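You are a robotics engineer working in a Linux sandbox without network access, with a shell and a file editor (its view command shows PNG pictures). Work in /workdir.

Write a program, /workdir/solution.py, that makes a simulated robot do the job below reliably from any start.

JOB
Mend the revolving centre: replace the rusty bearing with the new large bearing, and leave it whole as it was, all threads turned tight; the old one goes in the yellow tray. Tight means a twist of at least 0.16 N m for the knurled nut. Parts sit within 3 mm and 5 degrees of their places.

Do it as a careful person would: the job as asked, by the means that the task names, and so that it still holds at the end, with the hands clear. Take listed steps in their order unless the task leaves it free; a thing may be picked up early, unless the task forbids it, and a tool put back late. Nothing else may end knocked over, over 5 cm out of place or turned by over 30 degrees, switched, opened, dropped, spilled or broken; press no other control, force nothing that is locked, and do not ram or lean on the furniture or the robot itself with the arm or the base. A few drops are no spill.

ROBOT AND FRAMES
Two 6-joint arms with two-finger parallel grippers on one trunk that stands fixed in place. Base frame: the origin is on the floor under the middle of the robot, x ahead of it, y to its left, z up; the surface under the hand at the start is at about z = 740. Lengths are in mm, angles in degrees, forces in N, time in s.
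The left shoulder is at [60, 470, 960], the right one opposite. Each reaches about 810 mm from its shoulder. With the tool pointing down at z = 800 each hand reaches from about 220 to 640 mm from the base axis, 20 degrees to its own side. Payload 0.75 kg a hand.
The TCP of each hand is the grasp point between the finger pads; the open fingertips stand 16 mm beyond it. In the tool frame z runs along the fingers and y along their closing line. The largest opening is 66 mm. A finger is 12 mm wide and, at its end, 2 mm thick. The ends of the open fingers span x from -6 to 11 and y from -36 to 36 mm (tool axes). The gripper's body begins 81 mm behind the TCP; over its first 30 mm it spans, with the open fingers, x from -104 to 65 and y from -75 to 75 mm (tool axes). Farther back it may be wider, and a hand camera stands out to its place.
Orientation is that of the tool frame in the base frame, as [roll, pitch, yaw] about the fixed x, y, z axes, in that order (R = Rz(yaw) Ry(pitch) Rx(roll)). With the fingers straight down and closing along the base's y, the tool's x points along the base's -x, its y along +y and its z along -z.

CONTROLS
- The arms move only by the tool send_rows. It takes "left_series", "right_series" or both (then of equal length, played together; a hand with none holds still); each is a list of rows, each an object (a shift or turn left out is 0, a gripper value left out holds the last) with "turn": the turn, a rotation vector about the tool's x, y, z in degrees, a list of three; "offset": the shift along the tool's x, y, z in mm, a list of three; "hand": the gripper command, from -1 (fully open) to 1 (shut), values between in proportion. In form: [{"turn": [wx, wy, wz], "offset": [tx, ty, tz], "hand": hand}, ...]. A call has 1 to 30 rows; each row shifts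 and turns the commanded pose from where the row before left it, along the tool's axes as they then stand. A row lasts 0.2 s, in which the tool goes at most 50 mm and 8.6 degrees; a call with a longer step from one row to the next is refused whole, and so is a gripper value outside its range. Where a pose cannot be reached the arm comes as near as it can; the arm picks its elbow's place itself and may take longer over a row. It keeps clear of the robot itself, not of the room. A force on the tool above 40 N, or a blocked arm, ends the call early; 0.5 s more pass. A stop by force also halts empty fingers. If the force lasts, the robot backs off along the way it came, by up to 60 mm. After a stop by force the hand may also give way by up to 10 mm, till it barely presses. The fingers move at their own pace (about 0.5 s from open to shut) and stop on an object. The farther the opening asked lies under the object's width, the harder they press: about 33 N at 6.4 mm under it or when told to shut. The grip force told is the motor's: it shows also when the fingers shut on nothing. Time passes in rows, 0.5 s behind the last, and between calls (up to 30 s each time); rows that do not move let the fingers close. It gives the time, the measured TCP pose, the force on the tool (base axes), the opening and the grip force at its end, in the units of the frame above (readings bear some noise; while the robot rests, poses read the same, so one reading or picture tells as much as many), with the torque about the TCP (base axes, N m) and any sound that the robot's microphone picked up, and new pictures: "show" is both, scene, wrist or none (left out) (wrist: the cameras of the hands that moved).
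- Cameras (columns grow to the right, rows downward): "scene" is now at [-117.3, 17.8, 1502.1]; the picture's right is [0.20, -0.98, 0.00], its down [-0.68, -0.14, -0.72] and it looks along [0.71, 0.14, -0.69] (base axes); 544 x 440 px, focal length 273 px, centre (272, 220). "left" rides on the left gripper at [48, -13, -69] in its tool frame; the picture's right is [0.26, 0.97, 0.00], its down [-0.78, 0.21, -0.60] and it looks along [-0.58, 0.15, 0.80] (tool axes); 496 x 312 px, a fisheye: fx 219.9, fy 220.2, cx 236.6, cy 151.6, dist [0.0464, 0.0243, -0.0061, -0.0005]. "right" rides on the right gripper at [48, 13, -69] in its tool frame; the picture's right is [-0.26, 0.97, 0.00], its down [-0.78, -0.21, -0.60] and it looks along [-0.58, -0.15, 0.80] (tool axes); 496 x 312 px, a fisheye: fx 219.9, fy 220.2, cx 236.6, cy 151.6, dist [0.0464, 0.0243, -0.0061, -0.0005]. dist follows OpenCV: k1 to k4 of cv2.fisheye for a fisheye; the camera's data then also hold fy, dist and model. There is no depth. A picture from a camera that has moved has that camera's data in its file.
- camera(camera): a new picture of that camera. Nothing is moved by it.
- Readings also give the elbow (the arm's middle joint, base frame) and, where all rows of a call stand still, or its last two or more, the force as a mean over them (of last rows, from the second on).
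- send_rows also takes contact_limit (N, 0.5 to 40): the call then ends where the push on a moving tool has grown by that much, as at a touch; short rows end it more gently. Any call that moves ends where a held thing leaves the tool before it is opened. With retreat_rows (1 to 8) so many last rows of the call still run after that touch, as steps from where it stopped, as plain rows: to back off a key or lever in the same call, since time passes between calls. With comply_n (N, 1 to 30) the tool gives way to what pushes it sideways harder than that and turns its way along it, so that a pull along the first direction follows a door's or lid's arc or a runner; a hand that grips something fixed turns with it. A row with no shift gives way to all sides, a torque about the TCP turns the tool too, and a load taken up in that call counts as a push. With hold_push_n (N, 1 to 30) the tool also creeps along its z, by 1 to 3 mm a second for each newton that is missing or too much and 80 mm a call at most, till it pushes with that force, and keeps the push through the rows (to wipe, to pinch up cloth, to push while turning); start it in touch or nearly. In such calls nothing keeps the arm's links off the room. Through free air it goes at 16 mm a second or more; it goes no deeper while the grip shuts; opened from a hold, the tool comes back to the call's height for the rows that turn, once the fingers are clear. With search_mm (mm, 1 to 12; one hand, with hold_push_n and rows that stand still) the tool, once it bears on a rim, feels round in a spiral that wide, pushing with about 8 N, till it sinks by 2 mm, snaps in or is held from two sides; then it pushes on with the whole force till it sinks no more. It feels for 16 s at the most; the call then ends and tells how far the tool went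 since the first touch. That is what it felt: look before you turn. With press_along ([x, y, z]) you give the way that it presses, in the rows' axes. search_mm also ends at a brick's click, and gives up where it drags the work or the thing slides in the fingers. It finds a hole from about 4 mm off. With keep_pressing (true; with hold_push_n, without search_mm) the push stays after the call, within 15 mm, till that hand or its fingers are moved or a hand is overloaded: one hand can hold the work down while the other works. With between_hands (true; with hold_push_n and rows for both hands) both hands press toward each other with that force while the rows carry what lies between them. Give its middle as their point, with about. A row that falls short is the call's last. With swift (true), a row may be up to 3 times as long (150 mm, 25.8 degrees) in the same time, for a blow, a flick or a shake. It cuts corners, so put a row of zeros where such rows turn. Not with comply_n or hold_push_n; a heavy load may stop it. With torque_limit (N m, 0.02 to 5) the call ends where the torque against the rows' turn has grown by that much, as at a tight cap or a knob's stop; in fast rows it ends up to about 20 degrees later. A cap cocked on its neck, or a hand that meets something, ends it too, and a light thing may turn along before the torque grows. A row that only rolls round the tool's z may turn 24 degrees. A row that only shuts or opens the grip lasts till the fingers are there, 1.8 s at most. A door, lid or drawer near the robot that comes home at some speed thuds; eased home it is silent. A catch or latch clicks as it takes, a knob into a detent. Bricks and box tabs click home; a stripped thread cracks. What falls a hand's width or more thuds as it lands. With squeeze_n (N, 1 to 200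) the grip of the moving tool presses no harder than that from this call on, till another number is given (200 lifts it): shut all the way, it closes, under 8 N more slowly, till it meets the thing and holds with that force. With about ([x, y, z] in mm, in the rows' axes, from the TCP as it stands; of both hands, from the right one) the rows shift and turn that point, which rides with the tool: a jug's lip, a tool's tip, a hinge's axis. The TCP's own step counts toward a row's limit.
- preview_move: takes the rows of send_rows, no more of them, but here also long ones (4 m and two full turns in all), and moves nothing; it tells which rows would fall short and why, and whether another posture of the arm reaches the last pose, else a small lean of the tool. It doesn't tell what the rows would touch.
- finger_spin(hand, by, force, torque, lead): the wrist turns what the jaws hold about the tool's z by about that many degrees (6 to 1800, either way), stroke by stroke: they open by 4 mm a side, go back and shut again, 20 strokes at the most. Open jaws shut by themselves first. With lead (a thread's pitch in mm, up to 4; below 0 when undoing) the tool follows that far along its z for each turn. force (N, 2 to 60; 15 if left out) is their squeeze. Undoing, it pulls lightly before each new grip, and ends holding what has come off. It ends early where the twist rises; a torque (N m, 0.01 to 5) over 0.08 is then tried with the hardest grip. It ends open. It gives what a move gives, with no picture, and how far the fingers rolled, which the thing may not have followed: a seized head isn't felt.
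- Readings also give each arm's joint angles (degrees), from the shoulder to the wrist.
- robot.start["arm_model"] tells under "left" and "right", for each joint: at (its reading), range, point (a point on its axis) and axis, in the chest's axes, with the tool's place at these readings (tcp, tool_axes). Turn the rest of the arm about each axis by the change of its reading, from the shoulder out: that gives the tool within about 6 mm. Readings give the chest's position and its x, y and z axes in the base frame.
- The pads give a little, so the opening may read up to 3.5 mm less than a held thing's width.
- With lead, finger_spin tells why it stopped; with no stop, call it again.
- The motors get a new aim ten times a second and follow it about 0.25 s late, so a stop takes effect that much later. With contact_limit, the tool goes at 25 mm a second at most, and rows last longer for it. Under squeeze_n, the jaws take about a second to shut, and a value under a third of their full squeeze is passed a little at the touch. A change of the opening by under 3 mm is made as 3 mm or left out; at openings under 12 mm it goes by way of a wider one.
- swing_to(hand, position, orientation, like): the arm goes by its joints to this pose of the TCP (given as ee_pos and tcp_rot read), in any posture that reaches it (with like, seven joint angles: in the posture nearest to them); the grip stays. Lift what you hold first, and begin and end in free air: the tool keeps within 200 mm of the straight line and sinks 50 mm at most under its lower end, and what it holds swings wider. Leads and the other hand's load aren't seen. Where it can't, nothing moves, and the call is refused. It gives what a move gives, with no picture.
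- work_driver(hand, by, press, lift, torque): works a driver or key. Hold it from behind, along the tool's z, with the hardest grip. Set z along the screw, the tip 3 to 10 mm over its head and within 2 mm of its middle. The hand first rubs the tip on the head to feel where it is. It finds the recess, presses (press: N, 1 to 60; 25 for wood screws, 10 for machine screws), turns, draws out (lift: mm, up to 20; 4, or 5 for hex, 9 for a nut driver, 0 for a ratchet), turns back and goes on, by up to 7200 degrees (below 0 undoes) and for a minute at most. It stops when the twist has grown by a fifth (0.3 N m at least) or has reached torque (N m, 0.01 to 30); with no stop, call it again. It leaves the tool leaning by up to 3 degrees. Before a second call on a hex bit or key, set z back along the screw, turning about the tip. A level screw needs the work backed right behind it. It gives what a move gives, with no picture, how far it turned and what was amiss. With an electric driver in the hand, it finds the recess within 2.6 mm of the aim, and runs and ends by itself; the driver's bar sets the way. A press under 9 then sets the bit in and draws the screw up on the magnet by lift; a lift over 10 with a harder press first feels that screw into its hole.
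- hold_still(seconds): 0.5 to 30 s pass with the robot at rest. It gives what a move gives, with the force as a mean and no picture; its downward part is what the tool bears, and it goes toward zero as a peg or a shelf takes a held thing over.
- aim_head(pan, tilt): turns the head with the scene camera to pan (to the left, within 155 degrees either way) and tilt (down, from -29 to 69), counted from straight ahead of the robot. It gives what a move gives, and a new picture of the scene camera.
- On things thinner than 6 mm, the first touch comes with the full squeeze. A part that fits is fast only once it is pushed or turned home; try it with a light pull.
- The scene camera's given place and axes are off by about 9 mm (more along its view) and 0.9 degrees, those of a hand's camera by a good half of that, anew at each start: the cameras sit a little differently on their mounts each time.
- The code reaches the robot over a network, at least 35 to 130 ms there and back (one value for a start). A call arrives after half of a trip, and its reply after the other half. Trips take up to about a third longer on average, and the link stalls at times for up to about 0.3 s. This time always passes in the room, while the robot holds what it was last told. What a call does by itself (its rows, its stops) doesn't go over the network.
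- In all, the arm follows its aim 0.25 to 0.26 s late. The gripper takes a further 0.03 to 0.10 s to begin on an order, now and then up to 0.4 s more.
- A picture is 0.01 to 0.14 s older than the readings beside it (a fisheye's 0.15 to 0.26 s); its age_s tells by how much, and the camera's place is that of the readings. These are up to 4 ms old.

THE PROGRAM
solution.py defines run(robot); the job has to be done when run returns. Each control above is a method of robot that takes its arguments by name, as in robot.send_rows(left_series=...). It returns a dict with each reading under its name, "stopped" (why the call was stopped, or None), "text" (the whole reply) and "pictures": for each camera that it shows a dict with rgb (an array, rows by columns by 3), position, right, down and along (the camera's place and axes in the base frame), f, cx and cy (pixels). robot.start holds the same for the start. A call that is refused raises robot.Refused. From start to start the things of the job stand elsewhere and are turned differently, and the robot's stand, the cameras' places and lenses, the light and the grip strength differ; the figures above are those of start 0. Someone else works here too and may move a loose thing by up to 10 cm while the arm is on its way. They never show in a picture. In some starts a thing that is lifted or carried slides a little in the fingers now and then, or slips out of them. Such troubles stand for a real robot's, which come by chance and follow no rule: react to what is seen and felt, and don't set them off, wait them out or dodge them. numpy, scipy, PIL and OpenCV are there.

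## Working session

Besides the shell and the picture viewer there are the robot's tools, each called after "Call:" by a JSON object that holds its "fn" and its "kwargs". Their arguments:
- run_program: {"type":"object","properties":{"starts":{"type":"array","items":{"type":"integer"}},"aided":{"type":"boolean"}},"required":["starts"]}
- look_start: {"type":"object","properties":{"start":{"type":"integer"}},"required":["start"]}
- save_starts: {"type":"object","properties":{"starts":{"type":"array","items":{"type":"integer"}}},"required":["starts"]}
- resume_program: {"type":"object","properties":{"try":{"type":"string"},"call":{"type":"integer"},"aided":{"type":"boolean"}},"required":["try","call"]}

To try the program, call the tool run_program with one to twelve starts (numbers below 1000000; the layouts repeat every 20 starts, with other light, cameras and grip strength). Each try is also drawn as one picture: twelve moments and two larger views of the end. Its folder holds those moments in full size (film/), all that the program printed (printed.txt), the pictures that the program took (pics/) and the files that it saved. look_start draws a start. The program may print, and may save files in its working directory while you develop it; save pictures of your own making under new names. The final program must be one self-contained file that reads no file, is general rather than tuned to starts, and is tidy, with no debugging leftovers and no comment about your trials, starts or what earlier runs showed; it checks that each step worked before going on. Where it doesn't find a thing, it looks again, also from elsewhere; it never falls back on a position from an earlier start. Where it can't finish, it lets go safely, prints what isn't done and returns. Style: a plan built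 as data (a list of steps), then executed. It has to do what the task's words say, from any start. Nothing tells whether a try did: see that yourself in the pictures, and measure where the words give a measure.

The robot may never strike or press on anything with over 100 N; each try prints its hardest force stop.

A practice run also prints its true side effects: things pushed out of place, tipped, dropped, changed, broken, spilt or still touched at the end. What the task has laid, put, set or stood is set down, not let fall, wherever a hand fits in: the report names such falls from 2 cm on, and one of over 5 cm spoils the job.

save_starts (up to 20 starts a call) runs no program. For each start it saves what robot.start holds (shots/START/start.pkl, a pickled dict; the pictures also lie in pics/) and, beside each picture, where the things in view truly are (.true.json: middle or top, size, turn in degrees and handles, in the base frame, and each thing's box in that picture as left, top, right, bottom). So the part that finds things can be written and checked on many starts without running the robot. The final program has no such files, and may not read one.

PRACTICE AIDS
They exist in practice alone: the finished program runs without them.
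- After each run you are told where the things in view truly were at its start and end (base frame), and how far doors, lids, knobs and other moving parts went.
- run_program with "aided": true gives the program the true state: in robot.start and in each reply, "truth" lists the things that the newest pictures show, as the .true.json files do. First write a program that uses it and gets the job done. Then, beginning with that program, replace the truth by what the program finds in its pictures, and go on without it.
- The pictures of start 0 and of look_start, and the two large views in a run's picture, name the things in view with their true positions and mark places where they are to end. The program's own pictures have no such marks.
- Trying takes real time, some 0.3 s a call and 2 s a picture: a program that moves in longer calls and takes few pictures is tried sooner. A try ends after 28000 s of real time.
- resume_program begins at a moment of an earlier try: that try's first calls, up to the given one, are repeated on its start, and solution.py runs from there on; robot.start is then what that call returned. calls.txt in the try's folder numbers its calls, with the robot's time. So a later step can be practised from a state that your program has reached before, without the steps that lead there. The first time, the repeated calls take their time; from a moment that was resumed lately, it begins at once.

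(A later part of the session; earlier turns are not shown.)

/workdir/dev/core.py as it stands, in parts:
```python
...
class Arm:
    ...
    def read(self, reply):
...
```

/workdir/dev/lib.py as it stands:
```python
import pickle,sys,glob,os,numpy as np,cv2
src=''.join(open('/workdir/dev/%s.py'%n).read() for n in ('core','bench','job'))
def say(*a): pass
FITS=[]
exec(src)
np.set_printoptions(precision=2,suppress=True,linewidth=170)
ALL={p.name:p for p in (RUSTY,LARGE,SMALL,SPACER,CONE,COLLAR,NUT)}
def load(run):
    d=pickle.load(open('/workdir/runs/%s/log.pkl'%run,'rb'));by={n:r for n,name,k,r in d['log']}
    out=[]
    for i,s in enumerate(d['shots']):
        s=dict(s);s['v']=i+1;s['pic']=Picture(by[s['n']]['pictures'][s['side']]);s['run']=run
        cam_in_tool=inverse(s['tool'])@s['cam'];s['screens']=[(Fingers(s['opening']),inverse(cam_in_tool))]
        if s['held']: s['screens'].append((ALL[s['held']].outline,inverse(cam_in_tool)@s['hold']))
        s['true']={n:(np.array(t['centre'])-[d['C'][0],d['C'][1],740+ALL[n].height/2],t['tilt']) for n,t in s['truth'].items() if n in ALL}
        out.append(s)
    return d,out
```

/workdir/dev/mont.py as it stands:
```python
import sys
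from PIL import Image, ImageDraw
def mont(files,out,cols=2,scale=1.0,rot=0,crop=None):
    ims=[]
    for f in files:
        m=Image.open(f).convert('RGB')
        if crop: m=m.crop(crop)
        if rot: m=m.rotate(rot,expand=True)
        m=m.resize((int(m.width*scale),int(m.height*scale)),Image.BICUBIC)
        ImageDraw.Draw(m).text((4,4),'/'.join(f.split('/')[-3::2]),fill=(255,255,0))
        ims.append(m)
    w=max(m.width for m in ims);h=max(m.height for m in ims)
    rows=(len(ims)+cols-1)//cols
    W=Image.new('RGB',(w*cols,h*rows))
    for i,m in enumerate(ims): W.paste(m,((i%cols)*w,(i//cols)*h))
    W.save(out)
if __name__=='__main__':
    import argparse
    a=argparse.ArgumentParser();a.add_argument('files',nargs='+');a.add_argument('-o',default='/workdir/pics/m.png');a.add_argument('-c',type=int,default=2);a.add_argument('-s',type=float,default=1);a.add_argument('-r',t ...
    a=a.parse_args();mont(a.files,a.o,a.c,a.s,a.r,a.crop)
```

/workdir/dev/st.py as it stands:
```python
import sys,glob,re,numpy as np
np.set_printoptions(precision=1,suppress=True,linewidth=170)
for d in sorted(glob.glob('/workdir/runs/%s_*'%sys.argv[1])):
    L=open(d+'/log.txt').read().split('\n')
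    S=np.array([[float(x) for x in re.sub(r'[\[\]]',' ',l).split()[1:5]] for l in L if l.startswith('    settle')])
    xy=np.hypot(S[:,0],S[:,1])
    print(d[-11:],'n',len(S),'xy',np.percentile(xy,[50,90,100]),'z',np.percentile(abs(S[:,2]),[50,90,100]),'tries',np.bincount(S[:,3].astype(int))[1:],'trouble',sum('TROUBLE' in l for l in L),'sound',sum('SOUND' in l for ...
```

```bash
cd /workdir; awk '/^STEP 11 /,0' runs/022_start62/log.txt | cut -c1-150 | head -50; echo ==68; grep -E -B4 -A7 "MISS|GRIP" runs/022_start68/log.txt | cut -c1-150; python3 dev/st.py 022 | cut -c1-160
```

```text
STEP 11 put back the flanged collar call 378 t736 cpu17 [-0.  -1.2 -0.6  0.1 -0.1 -0. ]
   v47 call 381 t741
    scan knurled nut 0.18 0.72 [-100.4   76.2   -0.2] [-100.   76.    0.] t0
    scan flanged collar 0.08 0.71 [-53.  123.8  -0.1] [-53. 124.   0.] t0
    settle [-0.3 -0.3  0.3] 3
  picked flanged collar left lean 0 op 25.8 [ 2.5  0.  29.9]
    STOP stopped in row 8 (left hand): the held thing left the tool; the commanded pose is now the measured one [ 1.  0. -2.]
    GRIP flanged collar 0.0 [-53.8 125.2  23.8]
TROUBLE mount the flanged collar has left the fingers
   v48 call 396 t761
    scan knurled nut 0.16 0.67 [-100.5   76.1   -0.2] [-100.   76.    0.] t0
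    scan flanged collar 0.35 0.27 [-32.8 147.8   0.1] [-24. 148.   0.] t180
    scan flanged collar 0.23 0.37 [-28.9 148.   -0. ] [-24. 148.   0.] t180
   v49 call 399 t765
    search flanged collar [-53.8 125.2] 0.24 [-27.8 149.2] [-24. 148.   0.] t180
   v50 call 402 t768
    scan flanged collar 0.21 0.39 [-28.8 148.3   0. ] [-24. 148.   0.] t180
   v51 call 405 t772
    search flanged collar [ 76.2 125.2] 0.50 [-15.8  71.2] [-24. 148.   0.] t180
   v52 call 408 t777
    scan knurled nut 0.18 0.74 [-99.9  76.7  -0.2] [-100.   76.    0.] t0
   v53 call 411 t781
    search flanged collar [ 11.2 237.8] 0.45 [21.2 71.8] [-24. 148.   0.] t180
   v54 call 414 t786
   v55 call 417 t791
    search flanged collar [-118.8  237.8] 0.51 [-69.8 183.8] None
   v56 call 420 t794
    search flanged collar [-183.8  125.2] 0.34 [-312.8   84.2] None
   v57 call 423 t797
    scan flanged collar 0.27 0.05 [-289.3   93.2    0. ] None
    scan flanged collar 0.24 0.05 [-288.8  171.4    0. ] None
   v58 call 426 t801
    search flanged collar [-118.8   12.7] 0.46 [-41.8 134.7] [-24. 148.   0.] t180
   v59 call 429 t806
    scan knurled nut 0.21 0.74 [-100.2   76.2   -0.1] [-100.   76.    0.] t0
    scan flanged collar 0.22 0.44 [-27.1 150.5  -0. ] [-24. 148.   0.] t180
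    scan flanged collar 0.28 0.44 [-27.1 150.5  -0. ] [-24. 148.   0.] t180
   v60 call 432 t809
    search flanged collar [11.2 12.7] 0.48 [-13.8 134.7] [-24. 148.   0.] t180
   v61 call 435 t813
    scan flanged collar 0.18 0.50 [-24.5 147.4  -0. ] [-24. 148.   0.] t180
    scan flanged collar 0.34 0.44 [-24.5 148.4  -0. ] [-24. 148.   0.] t180
   v62 call 438 t817
    scan flanged collar 0.20 0.46 [-24.8 147.1  -0. ] [-24. 148.   0.] t180
    settle [ 1.2 -2.  -2.2] 6
    MISS flanged collar 18.5 [-24. 148.   0.] t180
TROUBLE mount the fingers missed the flanged collar
   v63 call 453 t841
    scan knurled nut 0.22 0.75 [-100.4   76.8   -0.2] [-100.   76.    0.] t0
    scan flanged collar 0.23 0.44 [-28.6 153.6  -0. ] [-26. 150.   0.] t180
==68
STEP 12 screw the knurled nut tight call 420 t790 cpu24 [ 0.1 -1.  -0.7 -0.2 -0.1  0. ]
   v54 call 423 t794
    scan knurled nut 0.27 0.69 [-129.3   23.7   -0.2] [-129.   25.    0.] t0
    settle [-0.4 -0.5 -0.2] 2
    MISS knurled nut 0.0 [-129.   25.    0.] t0
TROUBLE fasten the fingers missed the knurled nut
   v55 call 434 t810
    scan knurled nut 0.24 0.83 [-138.4  108.3   -0.2] [-138.  110.    0.] t0
   v56 call 437 t813
    scan knurled nut 0.28 0.65 [-138.   108.4   -0.2] [-138.  110.    0.] t0
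    settle [ 1.1  0.  -0.7] 3
  picked knurled nut left lean 6 op 27.0 [ 3.5  0.  18.9]
    STOP stopped in row 21 (left hand): the held thing left the tool; the commanded pose is now the measured one [-1.  3.  0.]
    GRIP knurled nut 0.0 [-122.1   58.4   83.8]
TROUBLE fasten the knurled nut has left the fingers
   v57 call 453 t849
   v58 call 456 t852
    search knurled nut [-122.1   58.4] 0.30 [-165.1   93.4] [-165.   95.    0.] t0
   v59 call 459 t856
    scan knurled nut 0.33 0.70 [-165.1   93.    -0.2] [-165.   95.    0.] t0
   v60 call 462 t862
022_start60 n 43 xy [0.5 0.8 0.9] z [0.4 1.1 2.3] tries [23 13  6  1] trouble 0 sound 0 ['END t1037']
022_start61 n 40 xy [0.6 1.  1.2] z [0.4 1.  2.5] tries [13  8 11  6  2] trouble 0 sound 0 ['END t1064']
022_start62 n 31 xy [ 0.6  1.  19.5] z [ 0.6  1.3 71.1] tries [12  7  7  3  0  2] trouble 4 sound 0 ['END t975']
022_start63 n 39 xy [0.5 0.9 1. ] z [0.4 1.1 2.1] tries [18  9  9  2  1] trouble 1 sound 0 ['END t1016']
022_start64 n 39 xy [0.6 1.  1.2] z [0.4 1.1 2.4] tries [11 11 12  5] trouble 0 sound 0 ['END t1019']
022_start66 n 43 xy [0.4 0.7 1. ] z [0.5 1.2 3. ] tries [24 17  2] trouble 0 sound 0 ['END t963']
022_start68 n 43 xy [0.6 0.8 1.1] z [0.5 1.  1.7] tries [14 15  7  6  1] trouble 2 sound 0 ['END t1123']
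022_start71 n 43 xy [0.7 1.  1.1] z [0.3 1.1 1.9] tries [12 16  9  6] trouble 0 sound 0 ['END t1081']
022_start72 n 42 xy [0.6 0.9 1. ] z [0.5 1.1 1.6] tries [22 15  4  1] trouble 0 sound 0 ['END t931']
022_start75 n 36 xy [0.4 0.7 1. ] z [0.3 0.8 1. ] tries [17 17  2] trouble 1 sound 0 ['END t936']
022_start77 n 43 xy [0.5 0.7 0.9] z [0.4 0.9 1.8] tries [21 17  4  1] trouble 1 sound 0 ['END t1002']
022_start78 n 39 xy [0.6 0.9 1.1] z [0.5 0.9 2.1] tries [16  8 12  3] trouble 0 sound 0 ['END t972']
```

```bash
cd /workdir; for s in 63 77; do echo == $s; grep -E -B3 -A8 "GRIP" runs/022_start$s/log.txt | cut -c1-130; done; grep -h -A3 "sunk" runs/022_*/log.txt | grep -E "sunk|on spindle" | paste - - | awk '{$1=$1};1' | cut -c1-140 | sort -k8 | head -40
```

```text
== 63
    twist 115.5->123.8 [0. 0.] [ -0.1   0.2 118.1] [ 5. -3. -0.] 25.7
    twist 123.8->132.1 [0. 0.] [ -0.9  -1.5 129.6] [ 1. -1. -0.] 25.7
    STOP stopped in row 6 (left hand): the held thing left the tool; the commanded pose is now the measured one [-1.  1. -1.]
    GRIP flanged collar 0.0 [ -1.8  -0.3 145.1]
TROUBLE remove the flanged collar has left the fingers
   v18 call 130 t193
    on spindle flanged collar 0.62 0.07 [ -0.1   0.4 100.2] [  0.   0. 101.] t0
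   v19 call 134 t196
    on spindle flanged collar 0.60 0.09 [ -0.5   0.6 101.4] [  0.   0. 101.] t0
    settle [ 0.4  0.4 -0.4] 1
  grasp flanged collar 25.7 [ 1.9  0.  30.5]
    twist 101.5->115.5 [0. 0.] [ -0.   -0.1 111.4] [ 4. -4. -0.] 25.7
== 77
    settle [-0.3  0.  -0.1] 3
  picked flanged collar left lean 0 op 25.7 [ 2.3  0.  30. ]
    STOP stopped in row 8 (left hand): the held thing left the tool; the commanded pose is now the measured one [-0.  0. -2.]
    GRIP flanged collar 0.0 [-67.6 151.9  83.9]
TROUBLE mount the flanged collar has left the fingers
   v52 call 412 t765
    scan knurled nut 0.19 0.68 [-114.4  101.4   -0.1] [-112.  101.    0.] t0
    scan flanged collar 0.08 0.79 [-67.4 152.6   0. ] [-65. 152.   0.] t0
   v53 call 415 t768
    scan knurled nut 0.40 0.74 [-114.5  101.6   -0. ] [-112.  101.    0.] t0
    scan flanged collar 0.08 0.81 [-67.1 152.4  -0. ] [-65. 152.   0.] t0
    settle [-0.4 -0.3  0.1] 1
sunk [ 0.2 -0.2 69. ] [-1. -0. -4.] 53.3 on spindle cone head 0.72 0.15 [-0.1 0.3 65.8] [ 0. 0. 66.] t0
sunk [ 0.5 -0. 82.4] [-2. 1. -0.] 21.6 on spindle brass spacer 0.83 0.30 [-0.4 0.6 77.1] [ 0. 0. 77.5] t0
sunk [ 0.1 -0.2 82.7] [-3. 2. -0.] 21.6 on spindle brass spacer 0.89 0.30 [-0.5 0.3 76.9] [ 0. 0. 77.5] t0
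sunk [ 0.7 -0.8 104.2] [-2. 2. -0.] 25.6 on spindle flanged collar 0.74 0.09 [ -0.2 0.1 102.1] [ 0. 0. 102.] t0
sunk [ 0.8 -0.6 105.6] [ 0. -1. 0.] 25.6 on spindle flanged collar 0.57 0.07 [ -0.1 0.2 100.5] [ 0. 0. 102.] t0
sunk [ 1. -0.8 81.4] [-0. 1. -1.] 21.6 on spindle brass spacer 0.87 0.40 [-0.4 0.4 77.3] [ 0. 0. 77.5] t0
sunk [-0.3 -0.2 81.9] [ 0. -1. -1.] 21.7 on spindle brass spacer 0.89 0.36 [-0.5 0.3 77.2] [ 0. 0. 77.5] t0
sunk [ 0.5 -0.1 103.6] [-2. 3. -1.] 25.5 on spindle flanged collar 0.58 0.09 [ -0.2 0.1 100.2] [ 0. 0. 102.] t0
sunk [ -0.5 -0.6 104.8] [-3. 2. -1.] 25.6 on spindle flanged collar 0.64 0.11 [ -0.8 0.8 103. ] [ 0. 0. 102.] t0
sunk [ -0.3 -0.2 106.2] [-4. 5. -1.] 25.7 on spindle flanged collar 0.62 0.11 [ -0.4 0.5 102.1] [ 0. 0. 102.] t0
sunk [ 0.5 -0.4 105.5] [-1. -0. -1.] 25.8 on spindle flanged collar 0.61 0.09 [ -0. 0. 100.3] [ 0. 0. 102.] t0
sunk [ 0.3 -0.1 105.5] [-2. 1. -2.] 25.7 on spindle flanged collar 0.58 0.08 [ -0.6 0.5 101.3] [ 0. 0. 102.] t0
sunk [ 0.1 -0.2 103.8] [-1. 0. -2.] 25.7 on spindle flanged collar 0.71 0.07 [ -0.6 0.7 102.2] [ 0. 0. 102.] t0
sunk [ 0.2 0. 71.2] [-5. 5. -3.] 52.8 on spindle cone head 0.66 0.17 [ 0.4 -0.2 65.8] [ 1. 0. 66.] t0
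sunk [ 0.6 -0.8 68.5] [-1. 0. -3.] 53.0 on spindle cone head 0.69 0.18 [ 0.2 -0.1 65.8] [ 0. -1. 66.] t0
sunk [ 0.6 0. 69.4] [-1. -0. -3.] 53.1 on spindle cone head 0.70 0.16 [ 0.5 -0.1 65.8] [ 1. 0. 66.] t0
sunk [ 0.1 -0.1 68.9] [-3. 2. -4.] 52.8 on spindle cone head 0.78 0.15 [ 0.3 0.1 65.5] [ 0. 0. 66.] t0
sunk [ 0.5 -0.8 69.7] [-1. 2. -4.] 52.9 on spindle cone head 0.71 0.17 [-0. -0.1 66.7] [ 1. 0. 66.] t0
sunk [ 0.1 0.4 69.7] [-7. 3. -4.] 52.9 on spindle cone head 0.77 0.19 [ 0.5 -0.1 66.1] [ 1. 0. 66.] t0
sunk [ 0.4 0.1 70.9] [-5. 5. -5.] 53.6 on spindle cone head 0.77 0.14 [-0.2 0.3 66.2] [ 0. 0. 66.] t0
sunk [-0.8 -0.8 69. ] [-3. 4. -5.] 53.6 on spindle cone head 0.80 0.17 [-0.4 0.1 66.2] [ 0. 0. 66.] t0
sunk [ 1. -1. 105.3] [ 0. 0. -1.] 25.5 on spindle flanged collar 0.63 0.10 [ 0.2 0. 100.3] [ 0. 0. 102.] t0
sunk [ 0.4 -0.7 80.5] [-1. 0. 0.] 21.6 on spindle brass spacer 0.84 0.38 [-0.6 0.4 76.8] [ 0. 0. 77.5] t0
sunk [ 0.6 -0.6 105.2] [-0. -1. 0.] 25.7 on spindle flanged collar 0.59 0.10 [ -0.5 0.7 103.2] [ 0. 0. 102.] t0
sunk [ 0.8 -1.1 72.5] [-1. 2. 0.] 52.6 on spindle cone head 0.73 0.16 [ 0.4 -0.2 66.2] [ 1. -1. 66.] t0
sunk [ 0.5 -0.2 82.5] [ 0. 1. -0.] 21.7 on spindle brass spacer 0.87 0.34 [-0.4 0.3 77.4] [ 0. 0. 77.5] t0
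sunk [ 0.5 -0. 103.8] [ 0. 1. -1.] 25.6 on spindle flanged collar 0.63 0.12 [ -0.9 0.7 103.1] [ 0. 0. 102.] t0
sunk [-0. -0.2 79.5] [ 1. -0. 1.] 21.6 on spindle brass spacer 0.84 0.33 [-0.7 0.5 76.8] [ 0. 0. 77.5] t0
sunk [ 0.4 -0.2 81.9] [-1. -0. 1.] 21.8 on spindle brass spacer 0.83 0.37 [-0.8 0.3 77.4] [ 0. 0. 77.5] t0
sunk [ 0.3 -0.5 82. ] [-2. 2. -0.] 21.7 on spindle brass spacer 0.85 0.30 [-0.6 0.5 76.8] [ 0. 0. 77.5] t0
sunk [ 0.5 -0.2 81. ] [ 2. -1. 1.] 21.8 on spindle brass spacer 0.82 0.38 [-0.6 0.4 76.9] [ 0. 0. 77.5] t0
sunk [-0.5 -0.7 80.8] [-1. 1. -1.] 21.8 on spindle brass spacer 0.89 0.43 [-0.5 0.2 77.3] [ 0. 0. 77.5] t0
sunk [ 0.4 0.1 82. ] [-5. 3. -1.] 21.8 on spindle brass spacer 0.89 0.36 [-0.6 0.4 77.2] [ 0. 0. 77.5] t0
sunk [-0.3 0.2 68.9] [-3. 3. -5.] 53.6 on spindle cone head 0.79 0.18 [ 0. -0.3 65.8] [ 0. 0. 66.] t0
sunk [-0.1 0. 68.5] [-3. 2. -3.] 53.8 on spindle cone head 0.71 0.15 [ 0.2 -0.3 65.8] [ 1. 0. 66.] t0
```

```bash
cd /workdir; awk '/^STEP 11 /,0' runs/022_start62/log.txt | cut -c1-150 | tail -n +51; ls runs/022_start62/pics | tail -3; cd runs/022_start62; python3 ../../dev/mont.py v050.jpg v061.jpg v062.jpg v063.jpg -c 2 -s 0.7
```

```text
   v64 call 456 t845
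    search flanged collar [-24.8 147.1] 0.22 [-28.8 152.1] [-26. 150.   0.] t180
   v65 call 459 t848
    scan knurled nut 0.30 0.79 [-100.5   76.5   -0.1] [-100.   76.    0.] t0
    scan flanged collar 0.21 0.46 [-29.9 152.2   0. ] [-26. 150.   0.] t180
    settle [ 0.6 -0.8 -0.7] 4
    MISS flanged collar 18.0 [-26. 150.   0.] t180
TROUBLE mount the fingers missed the flanged collar
   v66 call 472 t867
    scan flanged collar 0.21 0.39 [-26.4 151.3  -0. ] None
   v67 call 475 t871
    search flanged collar [-29.9 152.2] 0.24 [-28.9 154.2] None
   v68 call 478 t875
    scan knurled nut 0.23 0.78 [-100.3   76.4   -0.2] None
    scan flanged collar 0.22 0.43 [-29.  155.3   0. ] None
   v69 call 481 t879
    search flanged collar [100.1 152.2] 0.49 [23.1 70.2] None
   v70 call 484 t882
   v71 call 487 t888
    search flanged collar [ 35.1 264.8] 0.46 [-20.9 172.8] None
   v72 call 490 t891
    scan flanged collar 0.20 0.43 [-26.8 151.7   0. ] None
    scan flanged collar 0.28 0.42 [-26.9 151.6   0. ] None
   v73 call 493 t896
    search flanged collar [-94.9 264.8] 0.49 [-47.9 160.8] None
   v74 call 496 t900
    scan knurled nut 0.23 0.74 [-100.2   76.2   -0.2] None
    scan flanged collar 0.22 0.35 [-29.4 155.2   0. ] None
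    scan flanged collar 0.28 0.32 [-25.9 151.4  -0. ] None
   v75 call 499 t905
    search flanged collar [-159.9  152.2] 0.28 [-316.9   36.2] None
   v76 call 502 t909
    scan knurled nut 0.33 0.74 [-99.4  75.6   0. ] None
    scan flanged collar 0.30 0.05 [-297.4   51.1   -0. ] None
    scan flanged collar 0.25 0.05 [-297.2   97.3   -0. ] None
   v77 call 505 t913
    search flanged collar [-94.9  39.7] 0.48 [-42.9 139.7] None
   v78 call 508 t917
    scan flanged collar 0.22 0.42 [-29.9 154.1  -0. ] None
    scan flanged collar 0.32 0.43 [-29.9 154.2   0. ] None
   v79 call 511 t921
    search flanged collar [35.1 39.7] 0.51 [-12.9  70.7] None
   v80 call 514 t923
    search flanged collar [230.1 152.2] 0.52 [137.1  22.2] None
   v81 call 517 t925
    search flanged collar [100.1 377.4] 0.54 [239.1 207.4] None
   v82 call 520 t927
    search flanged collar [-159.9  377.4] 0.56 [-48.9 278.4] None
   v83 call 524 t930
    search flanged collar [-289.9  152.2] 0.56 [-154.9   38.2] None
   v84 call 527 t932
    search flanged collar [-159.9  -72.9] 0.30 [-320.9 -211.9] None
   v85 call 530 t933
    scan knurled nut 0.28 0.75 [-100.5   77.    -0. ] None
    scan flanged collar 0.28 0.13 [-321.7 -213.6    0. ] None
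    scan flanged collar 0.30 0.13 [-317.3 -259.4   -0. ] None
   v86 call 533 t936
    search flanged collar [100.1 -72.9] 0.46 [-20.9  72.1] None
   v87 call 536 t938
    scan knurled nut 0.32 0.77 [-100.6   75.9   -0. ] None
    scan flanged collar 0.22 0.56 [-26.7 152.8  -0. ] None
   v88 call 539 t940
    scan knurled nut 0.31 0.78 [-100.6   75.7   -0. ] None
    scan flanged collar 0.22 0.60 [-26.5 152.4  -0. ] None
    settle [ 16.8  -9.9 -71.1] 6
    MISS flanged collar 0.0 None
TROUBLE mount the fingers missed the flanged collar
END t975
592_left.png
595_left.json
595_left.png
```

View /workdir/pics/m.png

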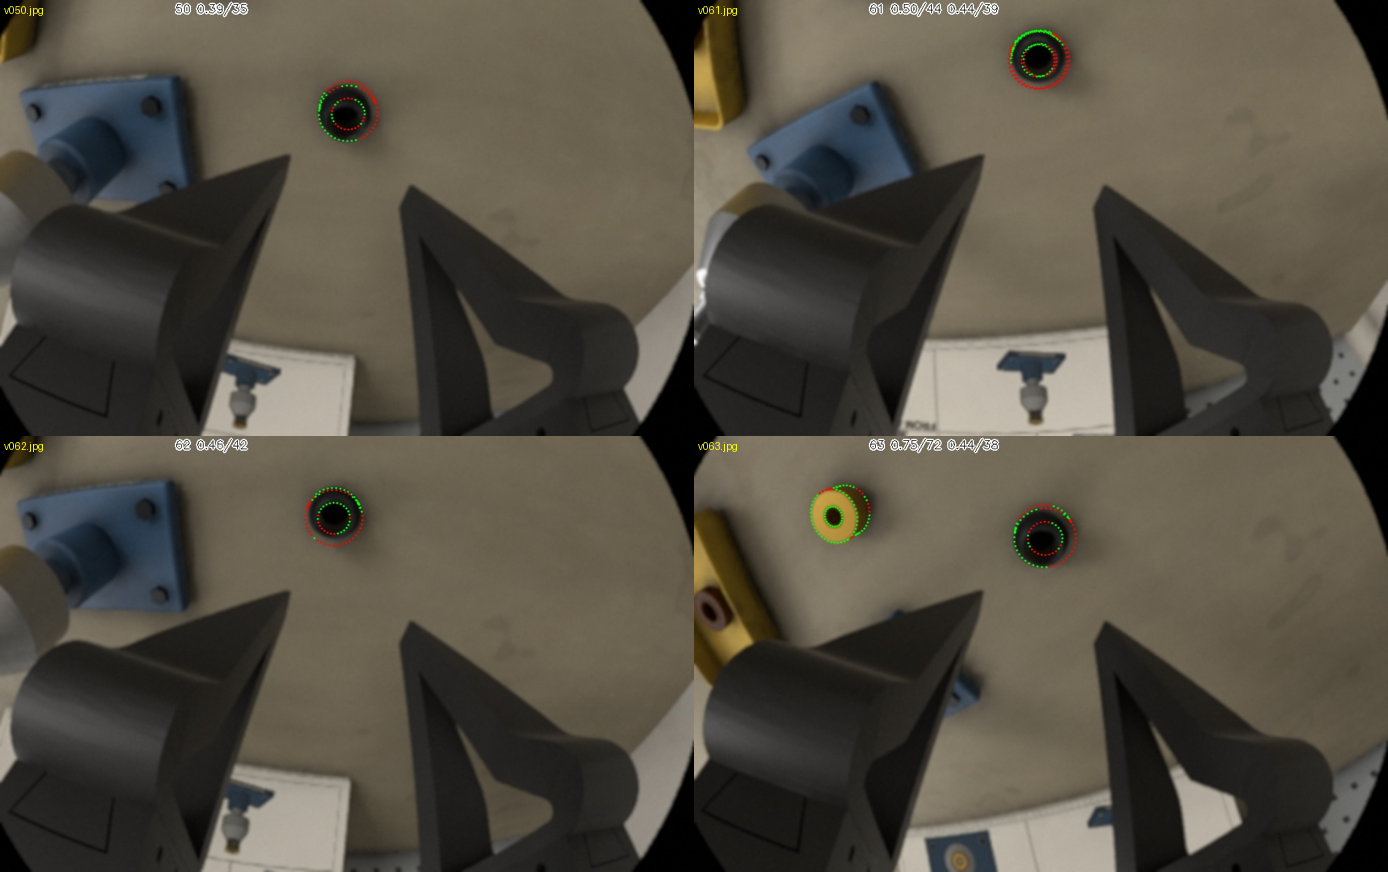

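```bash
cd /workdir; python3 - <<'E'
exec(open('dev/lib.py').read())
d=pickle.load(open('runs/022_start62/log.pkl','rb'))
for n,name,k,r in d['log']:
    if n in range(466,474) or n in range(508,520) or n>=537:
        s=k.get('left_series')
        print(n,name,len(s) if s else '',r.get('clock'),r.get('left_ee_pos'),r.get('left_tcp_rot'),r.get('left_joint angles'),r.get('left_ft_force'),r.get('stopped'),len(r.get('truth') or []), [x for x in r if x not in d['log'][10][3] and x not in('pictures','truth')])
E
tail -5 runs/022_start62/printed.txt | cut -c1-300
```

```text
466 send_rows 8 861.6 [451.8, 246.1, 770.2] [-178.8, -2.0, 147.6] [29.3, 37.3, 0.0, 92.8, 1.3, 52.1, -3.9] [-3.0, 2.6, 1.0] None 8 []
467 send_rows 1 862.5 [451.9, 246.1, 770.3] [-178.8, -2.2, 147.7] [29.3, 37.4, 0.0, 92.6, 1.3, 52.4, -3.8] [-3.3, 1.3, 0.6] None 8 []
468 send_rows 1 863.3 [451.3, 247.2, 770.1] [-179.0, -2.5, 147.8] [29.3, 37.4, 0.0, 92.6, 1.1, 52.7, -3.7] [0.5, -0.7, -1.1] None 8 []
469 send_rows 1 864.3 [451.8, 246.8, 770.1] [-179.0, -2.3, 147.8] [29.3, 37.4, 0.0, 92.6, 1.2, 52.5, -3.7] [1.7, -0.9, -0.5] None 0 []
470 send_rows 9 866.7 [460.6, 241.7, 822.9] [-179.4, -2.9, 167.7] [29.1, 33.2, 0.0, 88.2, 1.6, 61.3, 15.9] [-1.6, 0.2, -1.9] None 0 []
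471 send_rows 1 867.4 [460.7, 241.7, 823.0] [-179.4, -2.9, 167.7] [29.1, 33.2, 0.0, 88.1, 1.6, 61.3, 15.9] [-0.9, -0.4, -1.3] None 0 []
472 camera  None None None None None None 0 ['taken']
473 send_rows 11 870.5 [425.2, 258.7, 974.2] [-178.4, -2.3, 147.4] [29.4, 15.3, 0.0, 86.2, 1.5, 80.9, -3.6] [0.0, -0.2, -0.8] None 0 []
508 camera  None None None None None None 0 ['taken']
509 send_rows 12 920.2 [514.9, 178.4, 989.0] [-178.4, -2.5, 144.0] [32.1, 45.5, 0.0, 32.9, 1.5, 104.3, -3.5] [0.2, -0.7, 1.0] None 0 []
510 send_rows 1 921.0 [515.0, 178.4, 988.9] [-178.4, -2.5, 144.0] [32.1, 45.5, 0.0, 32.9, 1.5, 104.3, -3.5] [-0.1, -0.7, 0.4] None 0 []
511 camera  None None None None None None 0 ['taken']
512 send_rows 11 922.1 [538.0, 195.9, 999.7] [-178.6, -1.5, 146.7] [29.4, 53.9, 0.0, 14.4, 1.4, 113.2, -3.4] [-1.8, 0.8, 0.0] None 0 ['left hand out of reach, approached as far as the arm can']
513 send_rows 1 922.9 [537.9, 196.0, 998.6] [-178.6, -1.6, 146.7] [29.4, 54.0, 0.0, 14.5, 1.4, 113.2, -3.4] [0.1, -0.3, 0.2] None 0 []
514 camera  None None None None None None 0 ['taken']
515 send_rows 19 924.3 [497.0, 174.8, 1016.3] [-177.9, -6.2, 142.4] [33.4, 52.4, 0.0, 14.4, 1.9, 119.6, -3.2] [-1.7, 2.4, 0.8] None 0 ['left hand out of reach, approached as far as the arm can']
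516 send_rows 1 925.1 [496.5, 175.1, 1014.4] [-177.9, -6.7, 142.4] [33.4, 53.0, 0.0, 13.5, 1.9, 120.3, -3.2] [-1.6, 0.5, -0.6] None 0 []
517 camera  None None None None None None 0 ['taken']
518 send_rows 29 926.5 [431.9, 110.2, 1027.7] [-176.8, -7.5, 132.0] [43.1, 51.2, 0.0, 14.4, 3.0, 122.1, -3.3] [-1.9, 2.0, 0.3] None 0 ['left hand out of reach, approached as far as the arm can']
519 send_rows 1 927.3 [431.9, 109.7, 1028.2] [-176.9, -7.4, 132.0] [43.1, 51.4, 0.0, 13.9, 2.9, 122.3, -3.3] [-2.5, 2.0, -0.5] None 0 []
537 send_rows 24 938.9 [437.6, 282.1, 1131.6] [-179.9, -10.8, 160.6] [25.8, 26.3, 0.0, 39.0, 1.6, 125.4, 7.2] [4.5, -2.7, 2.5] None 0 ['left hand out of reach, approached as far as the arm can']
538 send_rows 1 939.7 [437.5, 282.2, 1131.6] [-179.9, -10.8, 160.6] [25.8, 26.3, 0.0, 39.0, 1.6, 125.4, 7.2] [5.2, -2.5, 1.9] None 0 []
539 camera  None None None None None None 0 ['taken']
540 send_rows 1 940.8 [437.5, 282.3, 1131.8] [-179.9, -10.8, 160.6] [25.8, 26.3, 0.0, 39.0, 1.6, 125.4, 7.2] [5.3, -2.6, 1.8] None 0 []
541 send_rows 27 941.6 [437.4, 282.3, 1131.8] [-179.9, -10.8, 160.6] [25.8, 26.2, 0.0, 39.0, 1.6, 125.4, 7.2] [4.1, -2.6, 2.5] None 0 ['left hand out of reach, approached as far as the arm can']
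542 send_rows 30 942.5 [437.4, 282.5, 1132.3] [-179.9, -10.7, 160.6] [25.8, 26.2, 0.0, 39.1, 1.6, 125.4, 7.2] [5.3, -3.1, 1.6] None 0 ['left hand out of reach, approached as far as the arm can']
543 send_rows 30 949.0 [432.8, 275.8, 939.1] [-179.0, -5.7, 154.8] [26.9, 18.8, 0.0, 88.0, 1.2, 78.9, 1.5] [0.1, -0.3, 0.7] None 0 []
544 send_rows 27 955.0 [434.6, 271.4, 858.2] [-178.8, -3.3, 152.0] [27.4, 24.1, 0.0, 96.3, 1.3, 63.0, -1.3] [1.3, 0.1, 0.5] None 0 []
545 send_rows 8 957.2 [432.2, 272.1, 849.2] [-178.9, -3.6, 151.6] [27.5, 24.8, 0.0, 97.2, 1.1, 61.7, -1.5] [-3.3, 0.9, 0.2] None 0 []
546 send_rows 8 959.4 [433.8, 266.2, 847.4] [-178.8, -3.1, 150.7] [28.1, 25.3, 0.0, 96.7, 1.2, 61.2, -1.9] [-2.9, 1.5, -0.1] None 0 []
547 send_rows 8 961.5 [433.4, 262.2, 846.1] [-178.5, -2.9, 150.1] [28.4, 25.6, 0.0, 96.5, 1.6, 60.9, -2.3] [-3.6, 2.0, 0.7] None 0 []
548 send_rows 8 963.7 [435.8, 258.3, 843.0] [-178.7, -2.4, 149.5] [28.8, 26.2, 0.0, 96.0, 1.4, 60.2, -2.4] [-4.2, 1.2, 1.2] None 0 []
549 send_rows 8 965.9 [436.1, 257.6, 842.5] [-178.6, -2.0, 149.2] [28.9, 26.2, 0.0, 96.2, 1.5, 59.7, -2.8] [-2.2, 1.2, 0.3] None 0 []
550 send_rows 8 968.0 [438.6, 254.9, 840.7] [-178.4, -1.8, 149.0] [28.9, 26.9, 0.0, 95.5, 1.7, 59.6, -3.1] [-3.3, 2.0, 0.3] None 0 []
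551 send_rows 1 969.0 [438.8, 254.7, 840.9] [-178.4, -1.9, 149.0] [28.9, 26.9, 0.0, 95.3, 1.8, 59.8, -3.1] [-3.4, 1.7, 0.2] None 0 []
552 send_rows 2 969.9 [427.9, 260.9, 905.2] [-178.2, -2.4, 148.8] [28.8, 19.4, 0.0, 93.8, 1.8, 69.3, -3.0] [-0.1, -0.7, -0.4] None 0 []
553 send_rows 1 970.9 [427.7, 260.7, 906.8] [-178.2, -2.3, 149.5] [28.9, 19.2, 0.0, 93.8, 1.8, 69.4, -2.4] [1.0, -1.5, -1.4] None 0 []
554 send_rows 16 974.7 [318.7, 419.2, 1132.0] [-178.9, -1.0, 176.4] [10.2, -16.1, 0.0, 93.2, 1.2, 103.7, 6.9] [-0.9, 0.5, -0.3] None 0 []
mount: the flanged collar has left the fingers
mount: the fingers missed the flanged collar
mount: the fingers missed the flanged collar
mount: the fingers missed the flanged collar
not done: put back the flanged collar; screw the knurled nut tight
```

View /workdir/runs/022_start62/film.png

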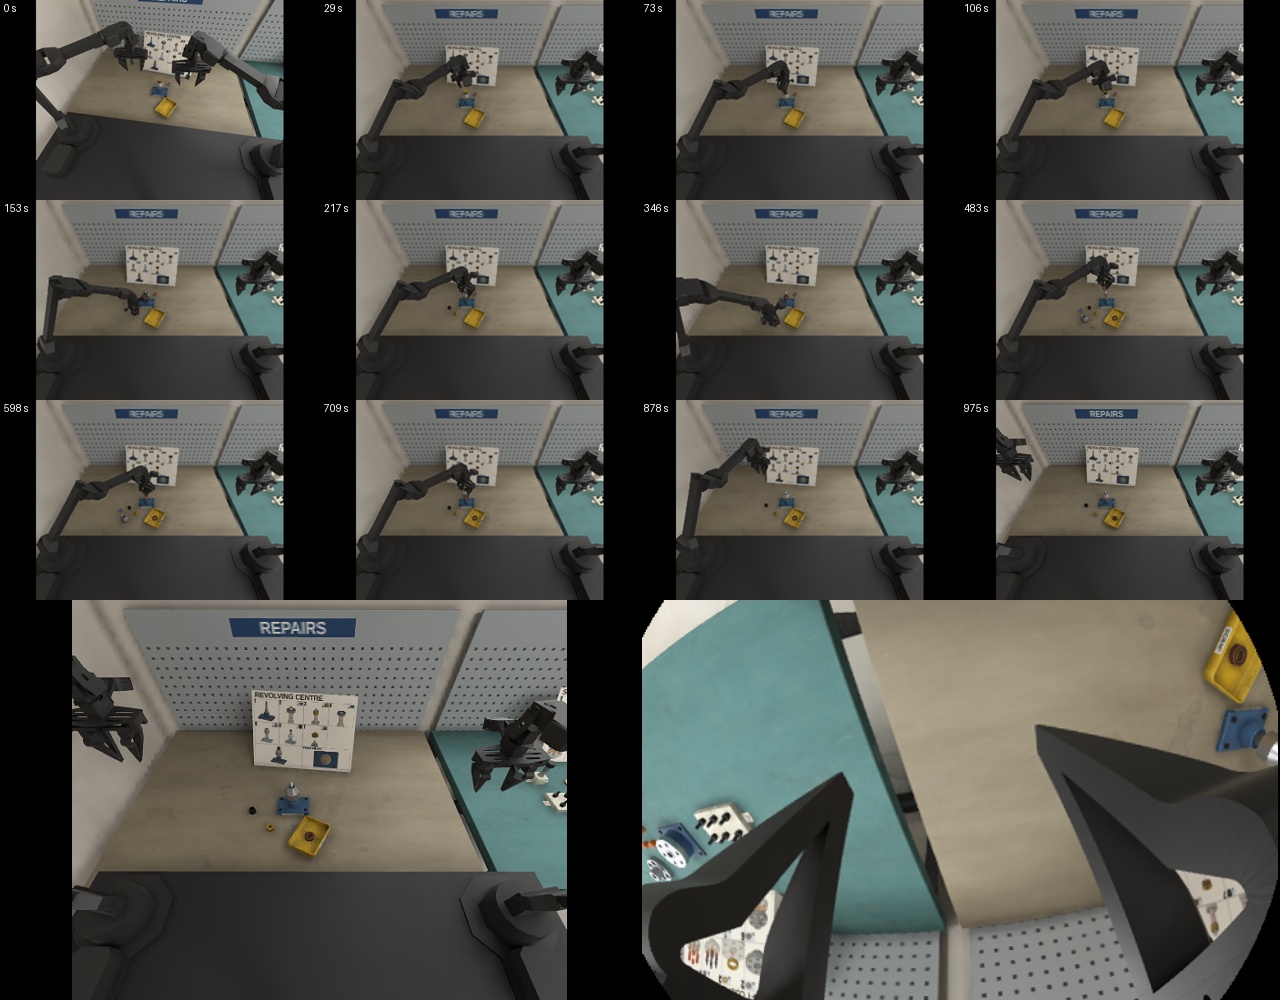

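```bash
cd /workdir; python3 - <<'E'
import pickle,glob,numpy as np,collections
for f in sorted(glob.glob('runs/02[12]_*/log.pkl')):
    d=pickle.load(open(f,'rb'));base=set(d['log'][10][3])|set(d['log'][0][3])
    c=collections.Counter();J=[]
    for n,name,k,r in d['log']:
        for x in r:
            if x not in base and not x.endswith('mean force') and x not in ('pictures','truth','taken'): c[x[:50]]+=1
        for s in ('left','right'):
            if s+'_joint angles' in r and (s+'_series' in k): J.append(r[s+'_joint angles'])
    J=np.array(J);print(f[5:16],dict(c),'j2max',J[:,1].max(),'elbow',J[:,3].min(),'j5',J[:,5].min(),J[:,5].max(),'j4',abs(J[:,4]).max())
E
```

```text
021_start29 {'stopped in row 30 (right hand)': 1} j2max 66.9 elbow 20.8 j5 31.5 104.5 j4 1.8
021_start36 {"right joints allow a turn about the tool's z of": 50, 'stopped in row 30 (left hand)': 1} j2max 68.7 elbow 23.3 j5 35.8 97.5 j4 3.4
021_start49 {"right joints allow a turn about the tool's z of": 30, 'stopped in row 2 (left hand)': 1} j2max 66.8 elbow 20.3 j5 32.1 101.5 j4 3.6
021_start50 {"right joints allow a turn about the tool's z of": 30, 'stopped in row 30 (left hand)': 1} j2max 67.1 elbow 24.2 j5 29.3 94.3 j4 3.8
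021_start51 {"right joints allow a turn about the tool's z of": 51, 'stopped in row 3 (left hand)': 1} j2max 69.1 elbow 21.9 j5 13.6 107.2 j4 1.7
021_start52 {'stopped in row 6 (left hand)': 1, 'stopped in row 14 (left hand)': 1} j2max 68.8 elbow 23.1 j5 13.0 105.4 j4 29.2
021_start53 {"right joints allow a turn about the tool's z of": 29, 'stopped in row 30 (left hand)': 1} j2max 59.4 elbow 24.0 j5 28.4 89.1 j4 2.9
021_start54 {'stopped in row 8 (left hand)': 1, "right joints allow a turn about the tool's z of": 29, 'stopped in row 3 (left hand)': 1} j2max 58.3 elbow 24.4 j5 39.3 100.3 j4 2.2
021_start55 {} j2max 66.1 elbow 21.5 j5 27.3 105.6 j4 2.5
021_start56 {"right joints allow a turn about the tool's z of": 29, 'stopped in row 30 (left hand)': 1} j2max 66.9 elbow 23.7 j5 28.0 96.0 j4 3.5
021_start57 {'left hand out of reach, approached as far as the a': 2, 'stops so far': 15, 'stopped in row 4 (left hand)': 1} j2max 53.4 elbow 34.8 j5 9.2 93.8 j4 175.5
021_start58 {'stops so far': 36, 'stopped in row 13 (left hand)': 3, 'stopped in row 12 (left hand)': 1} j2max 33.2 elbow 80.9 j5 9.1 86.9 j4 109.3
022_start60 {"right joints allow a turn about the tool's z of": 29, 'stopped in row 29 (left hand)': 1} j2max 67.2 elbow 24.5 j5 32.9 100.2 j4 50.7
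022_start61 {'stopped in row 30 (left hand)': 1} j2max 64.4 elbow 24.8 j5 32.4 94.9 j4 23.8
022_start62 {'stopped in row 8 (left hand)': 1, 'left hand out of reach, approached as far as the a': 13} j2max 66.6 elbow 13.5 j5 31.7 125.6 j4 56.9
022_start63 {'stopped in row 6 (left hand)': 1, 'stopped in row 3 (left hand)': 1} j2max 66.4 elbow 25.9 j5 32.6 104.9 j4 4.5
022_start64 {"right joints allow a turn about the tool's z of": 32, 'stopped in row 30 (left hand)': 1} j2max 60.3 elbow 23.6 j5 32.2 93.6 j4 3.5
022_start66 {"right joints allow a turn about the tool's z of": 30, 'stopped in row 3 (left hand)': 1} j2max 64.9 elbow 24.0 j5 34.4 103.8 j4 2.9
022_start68 {"right joints allow a turn about the tool's z of": 31, 'stopped in row 21 (left hand)': 1, 'stopped in row 3 (left hand)': 1} j2max 60.8 elbow 23.1 j5 31.6 87.6 j4 19.4
022_start71 {"right joints allow a turn about the tool's z of": 47, 'stopped in row 3 (left hand)': 1} j2max 60.4 elbow 23.0 j5 35.0 107.5 j4 1.4
022_start72 {'stopped in row 30 (left hand)': 1} j2max 67.8 elbow 23.6 j5 32.4 104.5 j4 20.2
022_start75 {'stopped in row 3 (left hand)': 1} j2max 64.9 elbow 24.8 j5 32.1 105.3 j4 2.6
022_start77 {"right joints allow a turn about the tool's z of": 29, 'stopped in row 8 (left hand)': 1, 'stopped in row 3 (left hand)': 1} j2max 59.5 elbow 24.7 j5 34.2 100.1 j4 3.9
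022_start78 {"right joints allow a turn about the tool's z of": 30, 'stopped in row 30 (left hand)': 1} j2max 60.9 elbow 25.7 j5 31.9 108.2 j4 2.1
```

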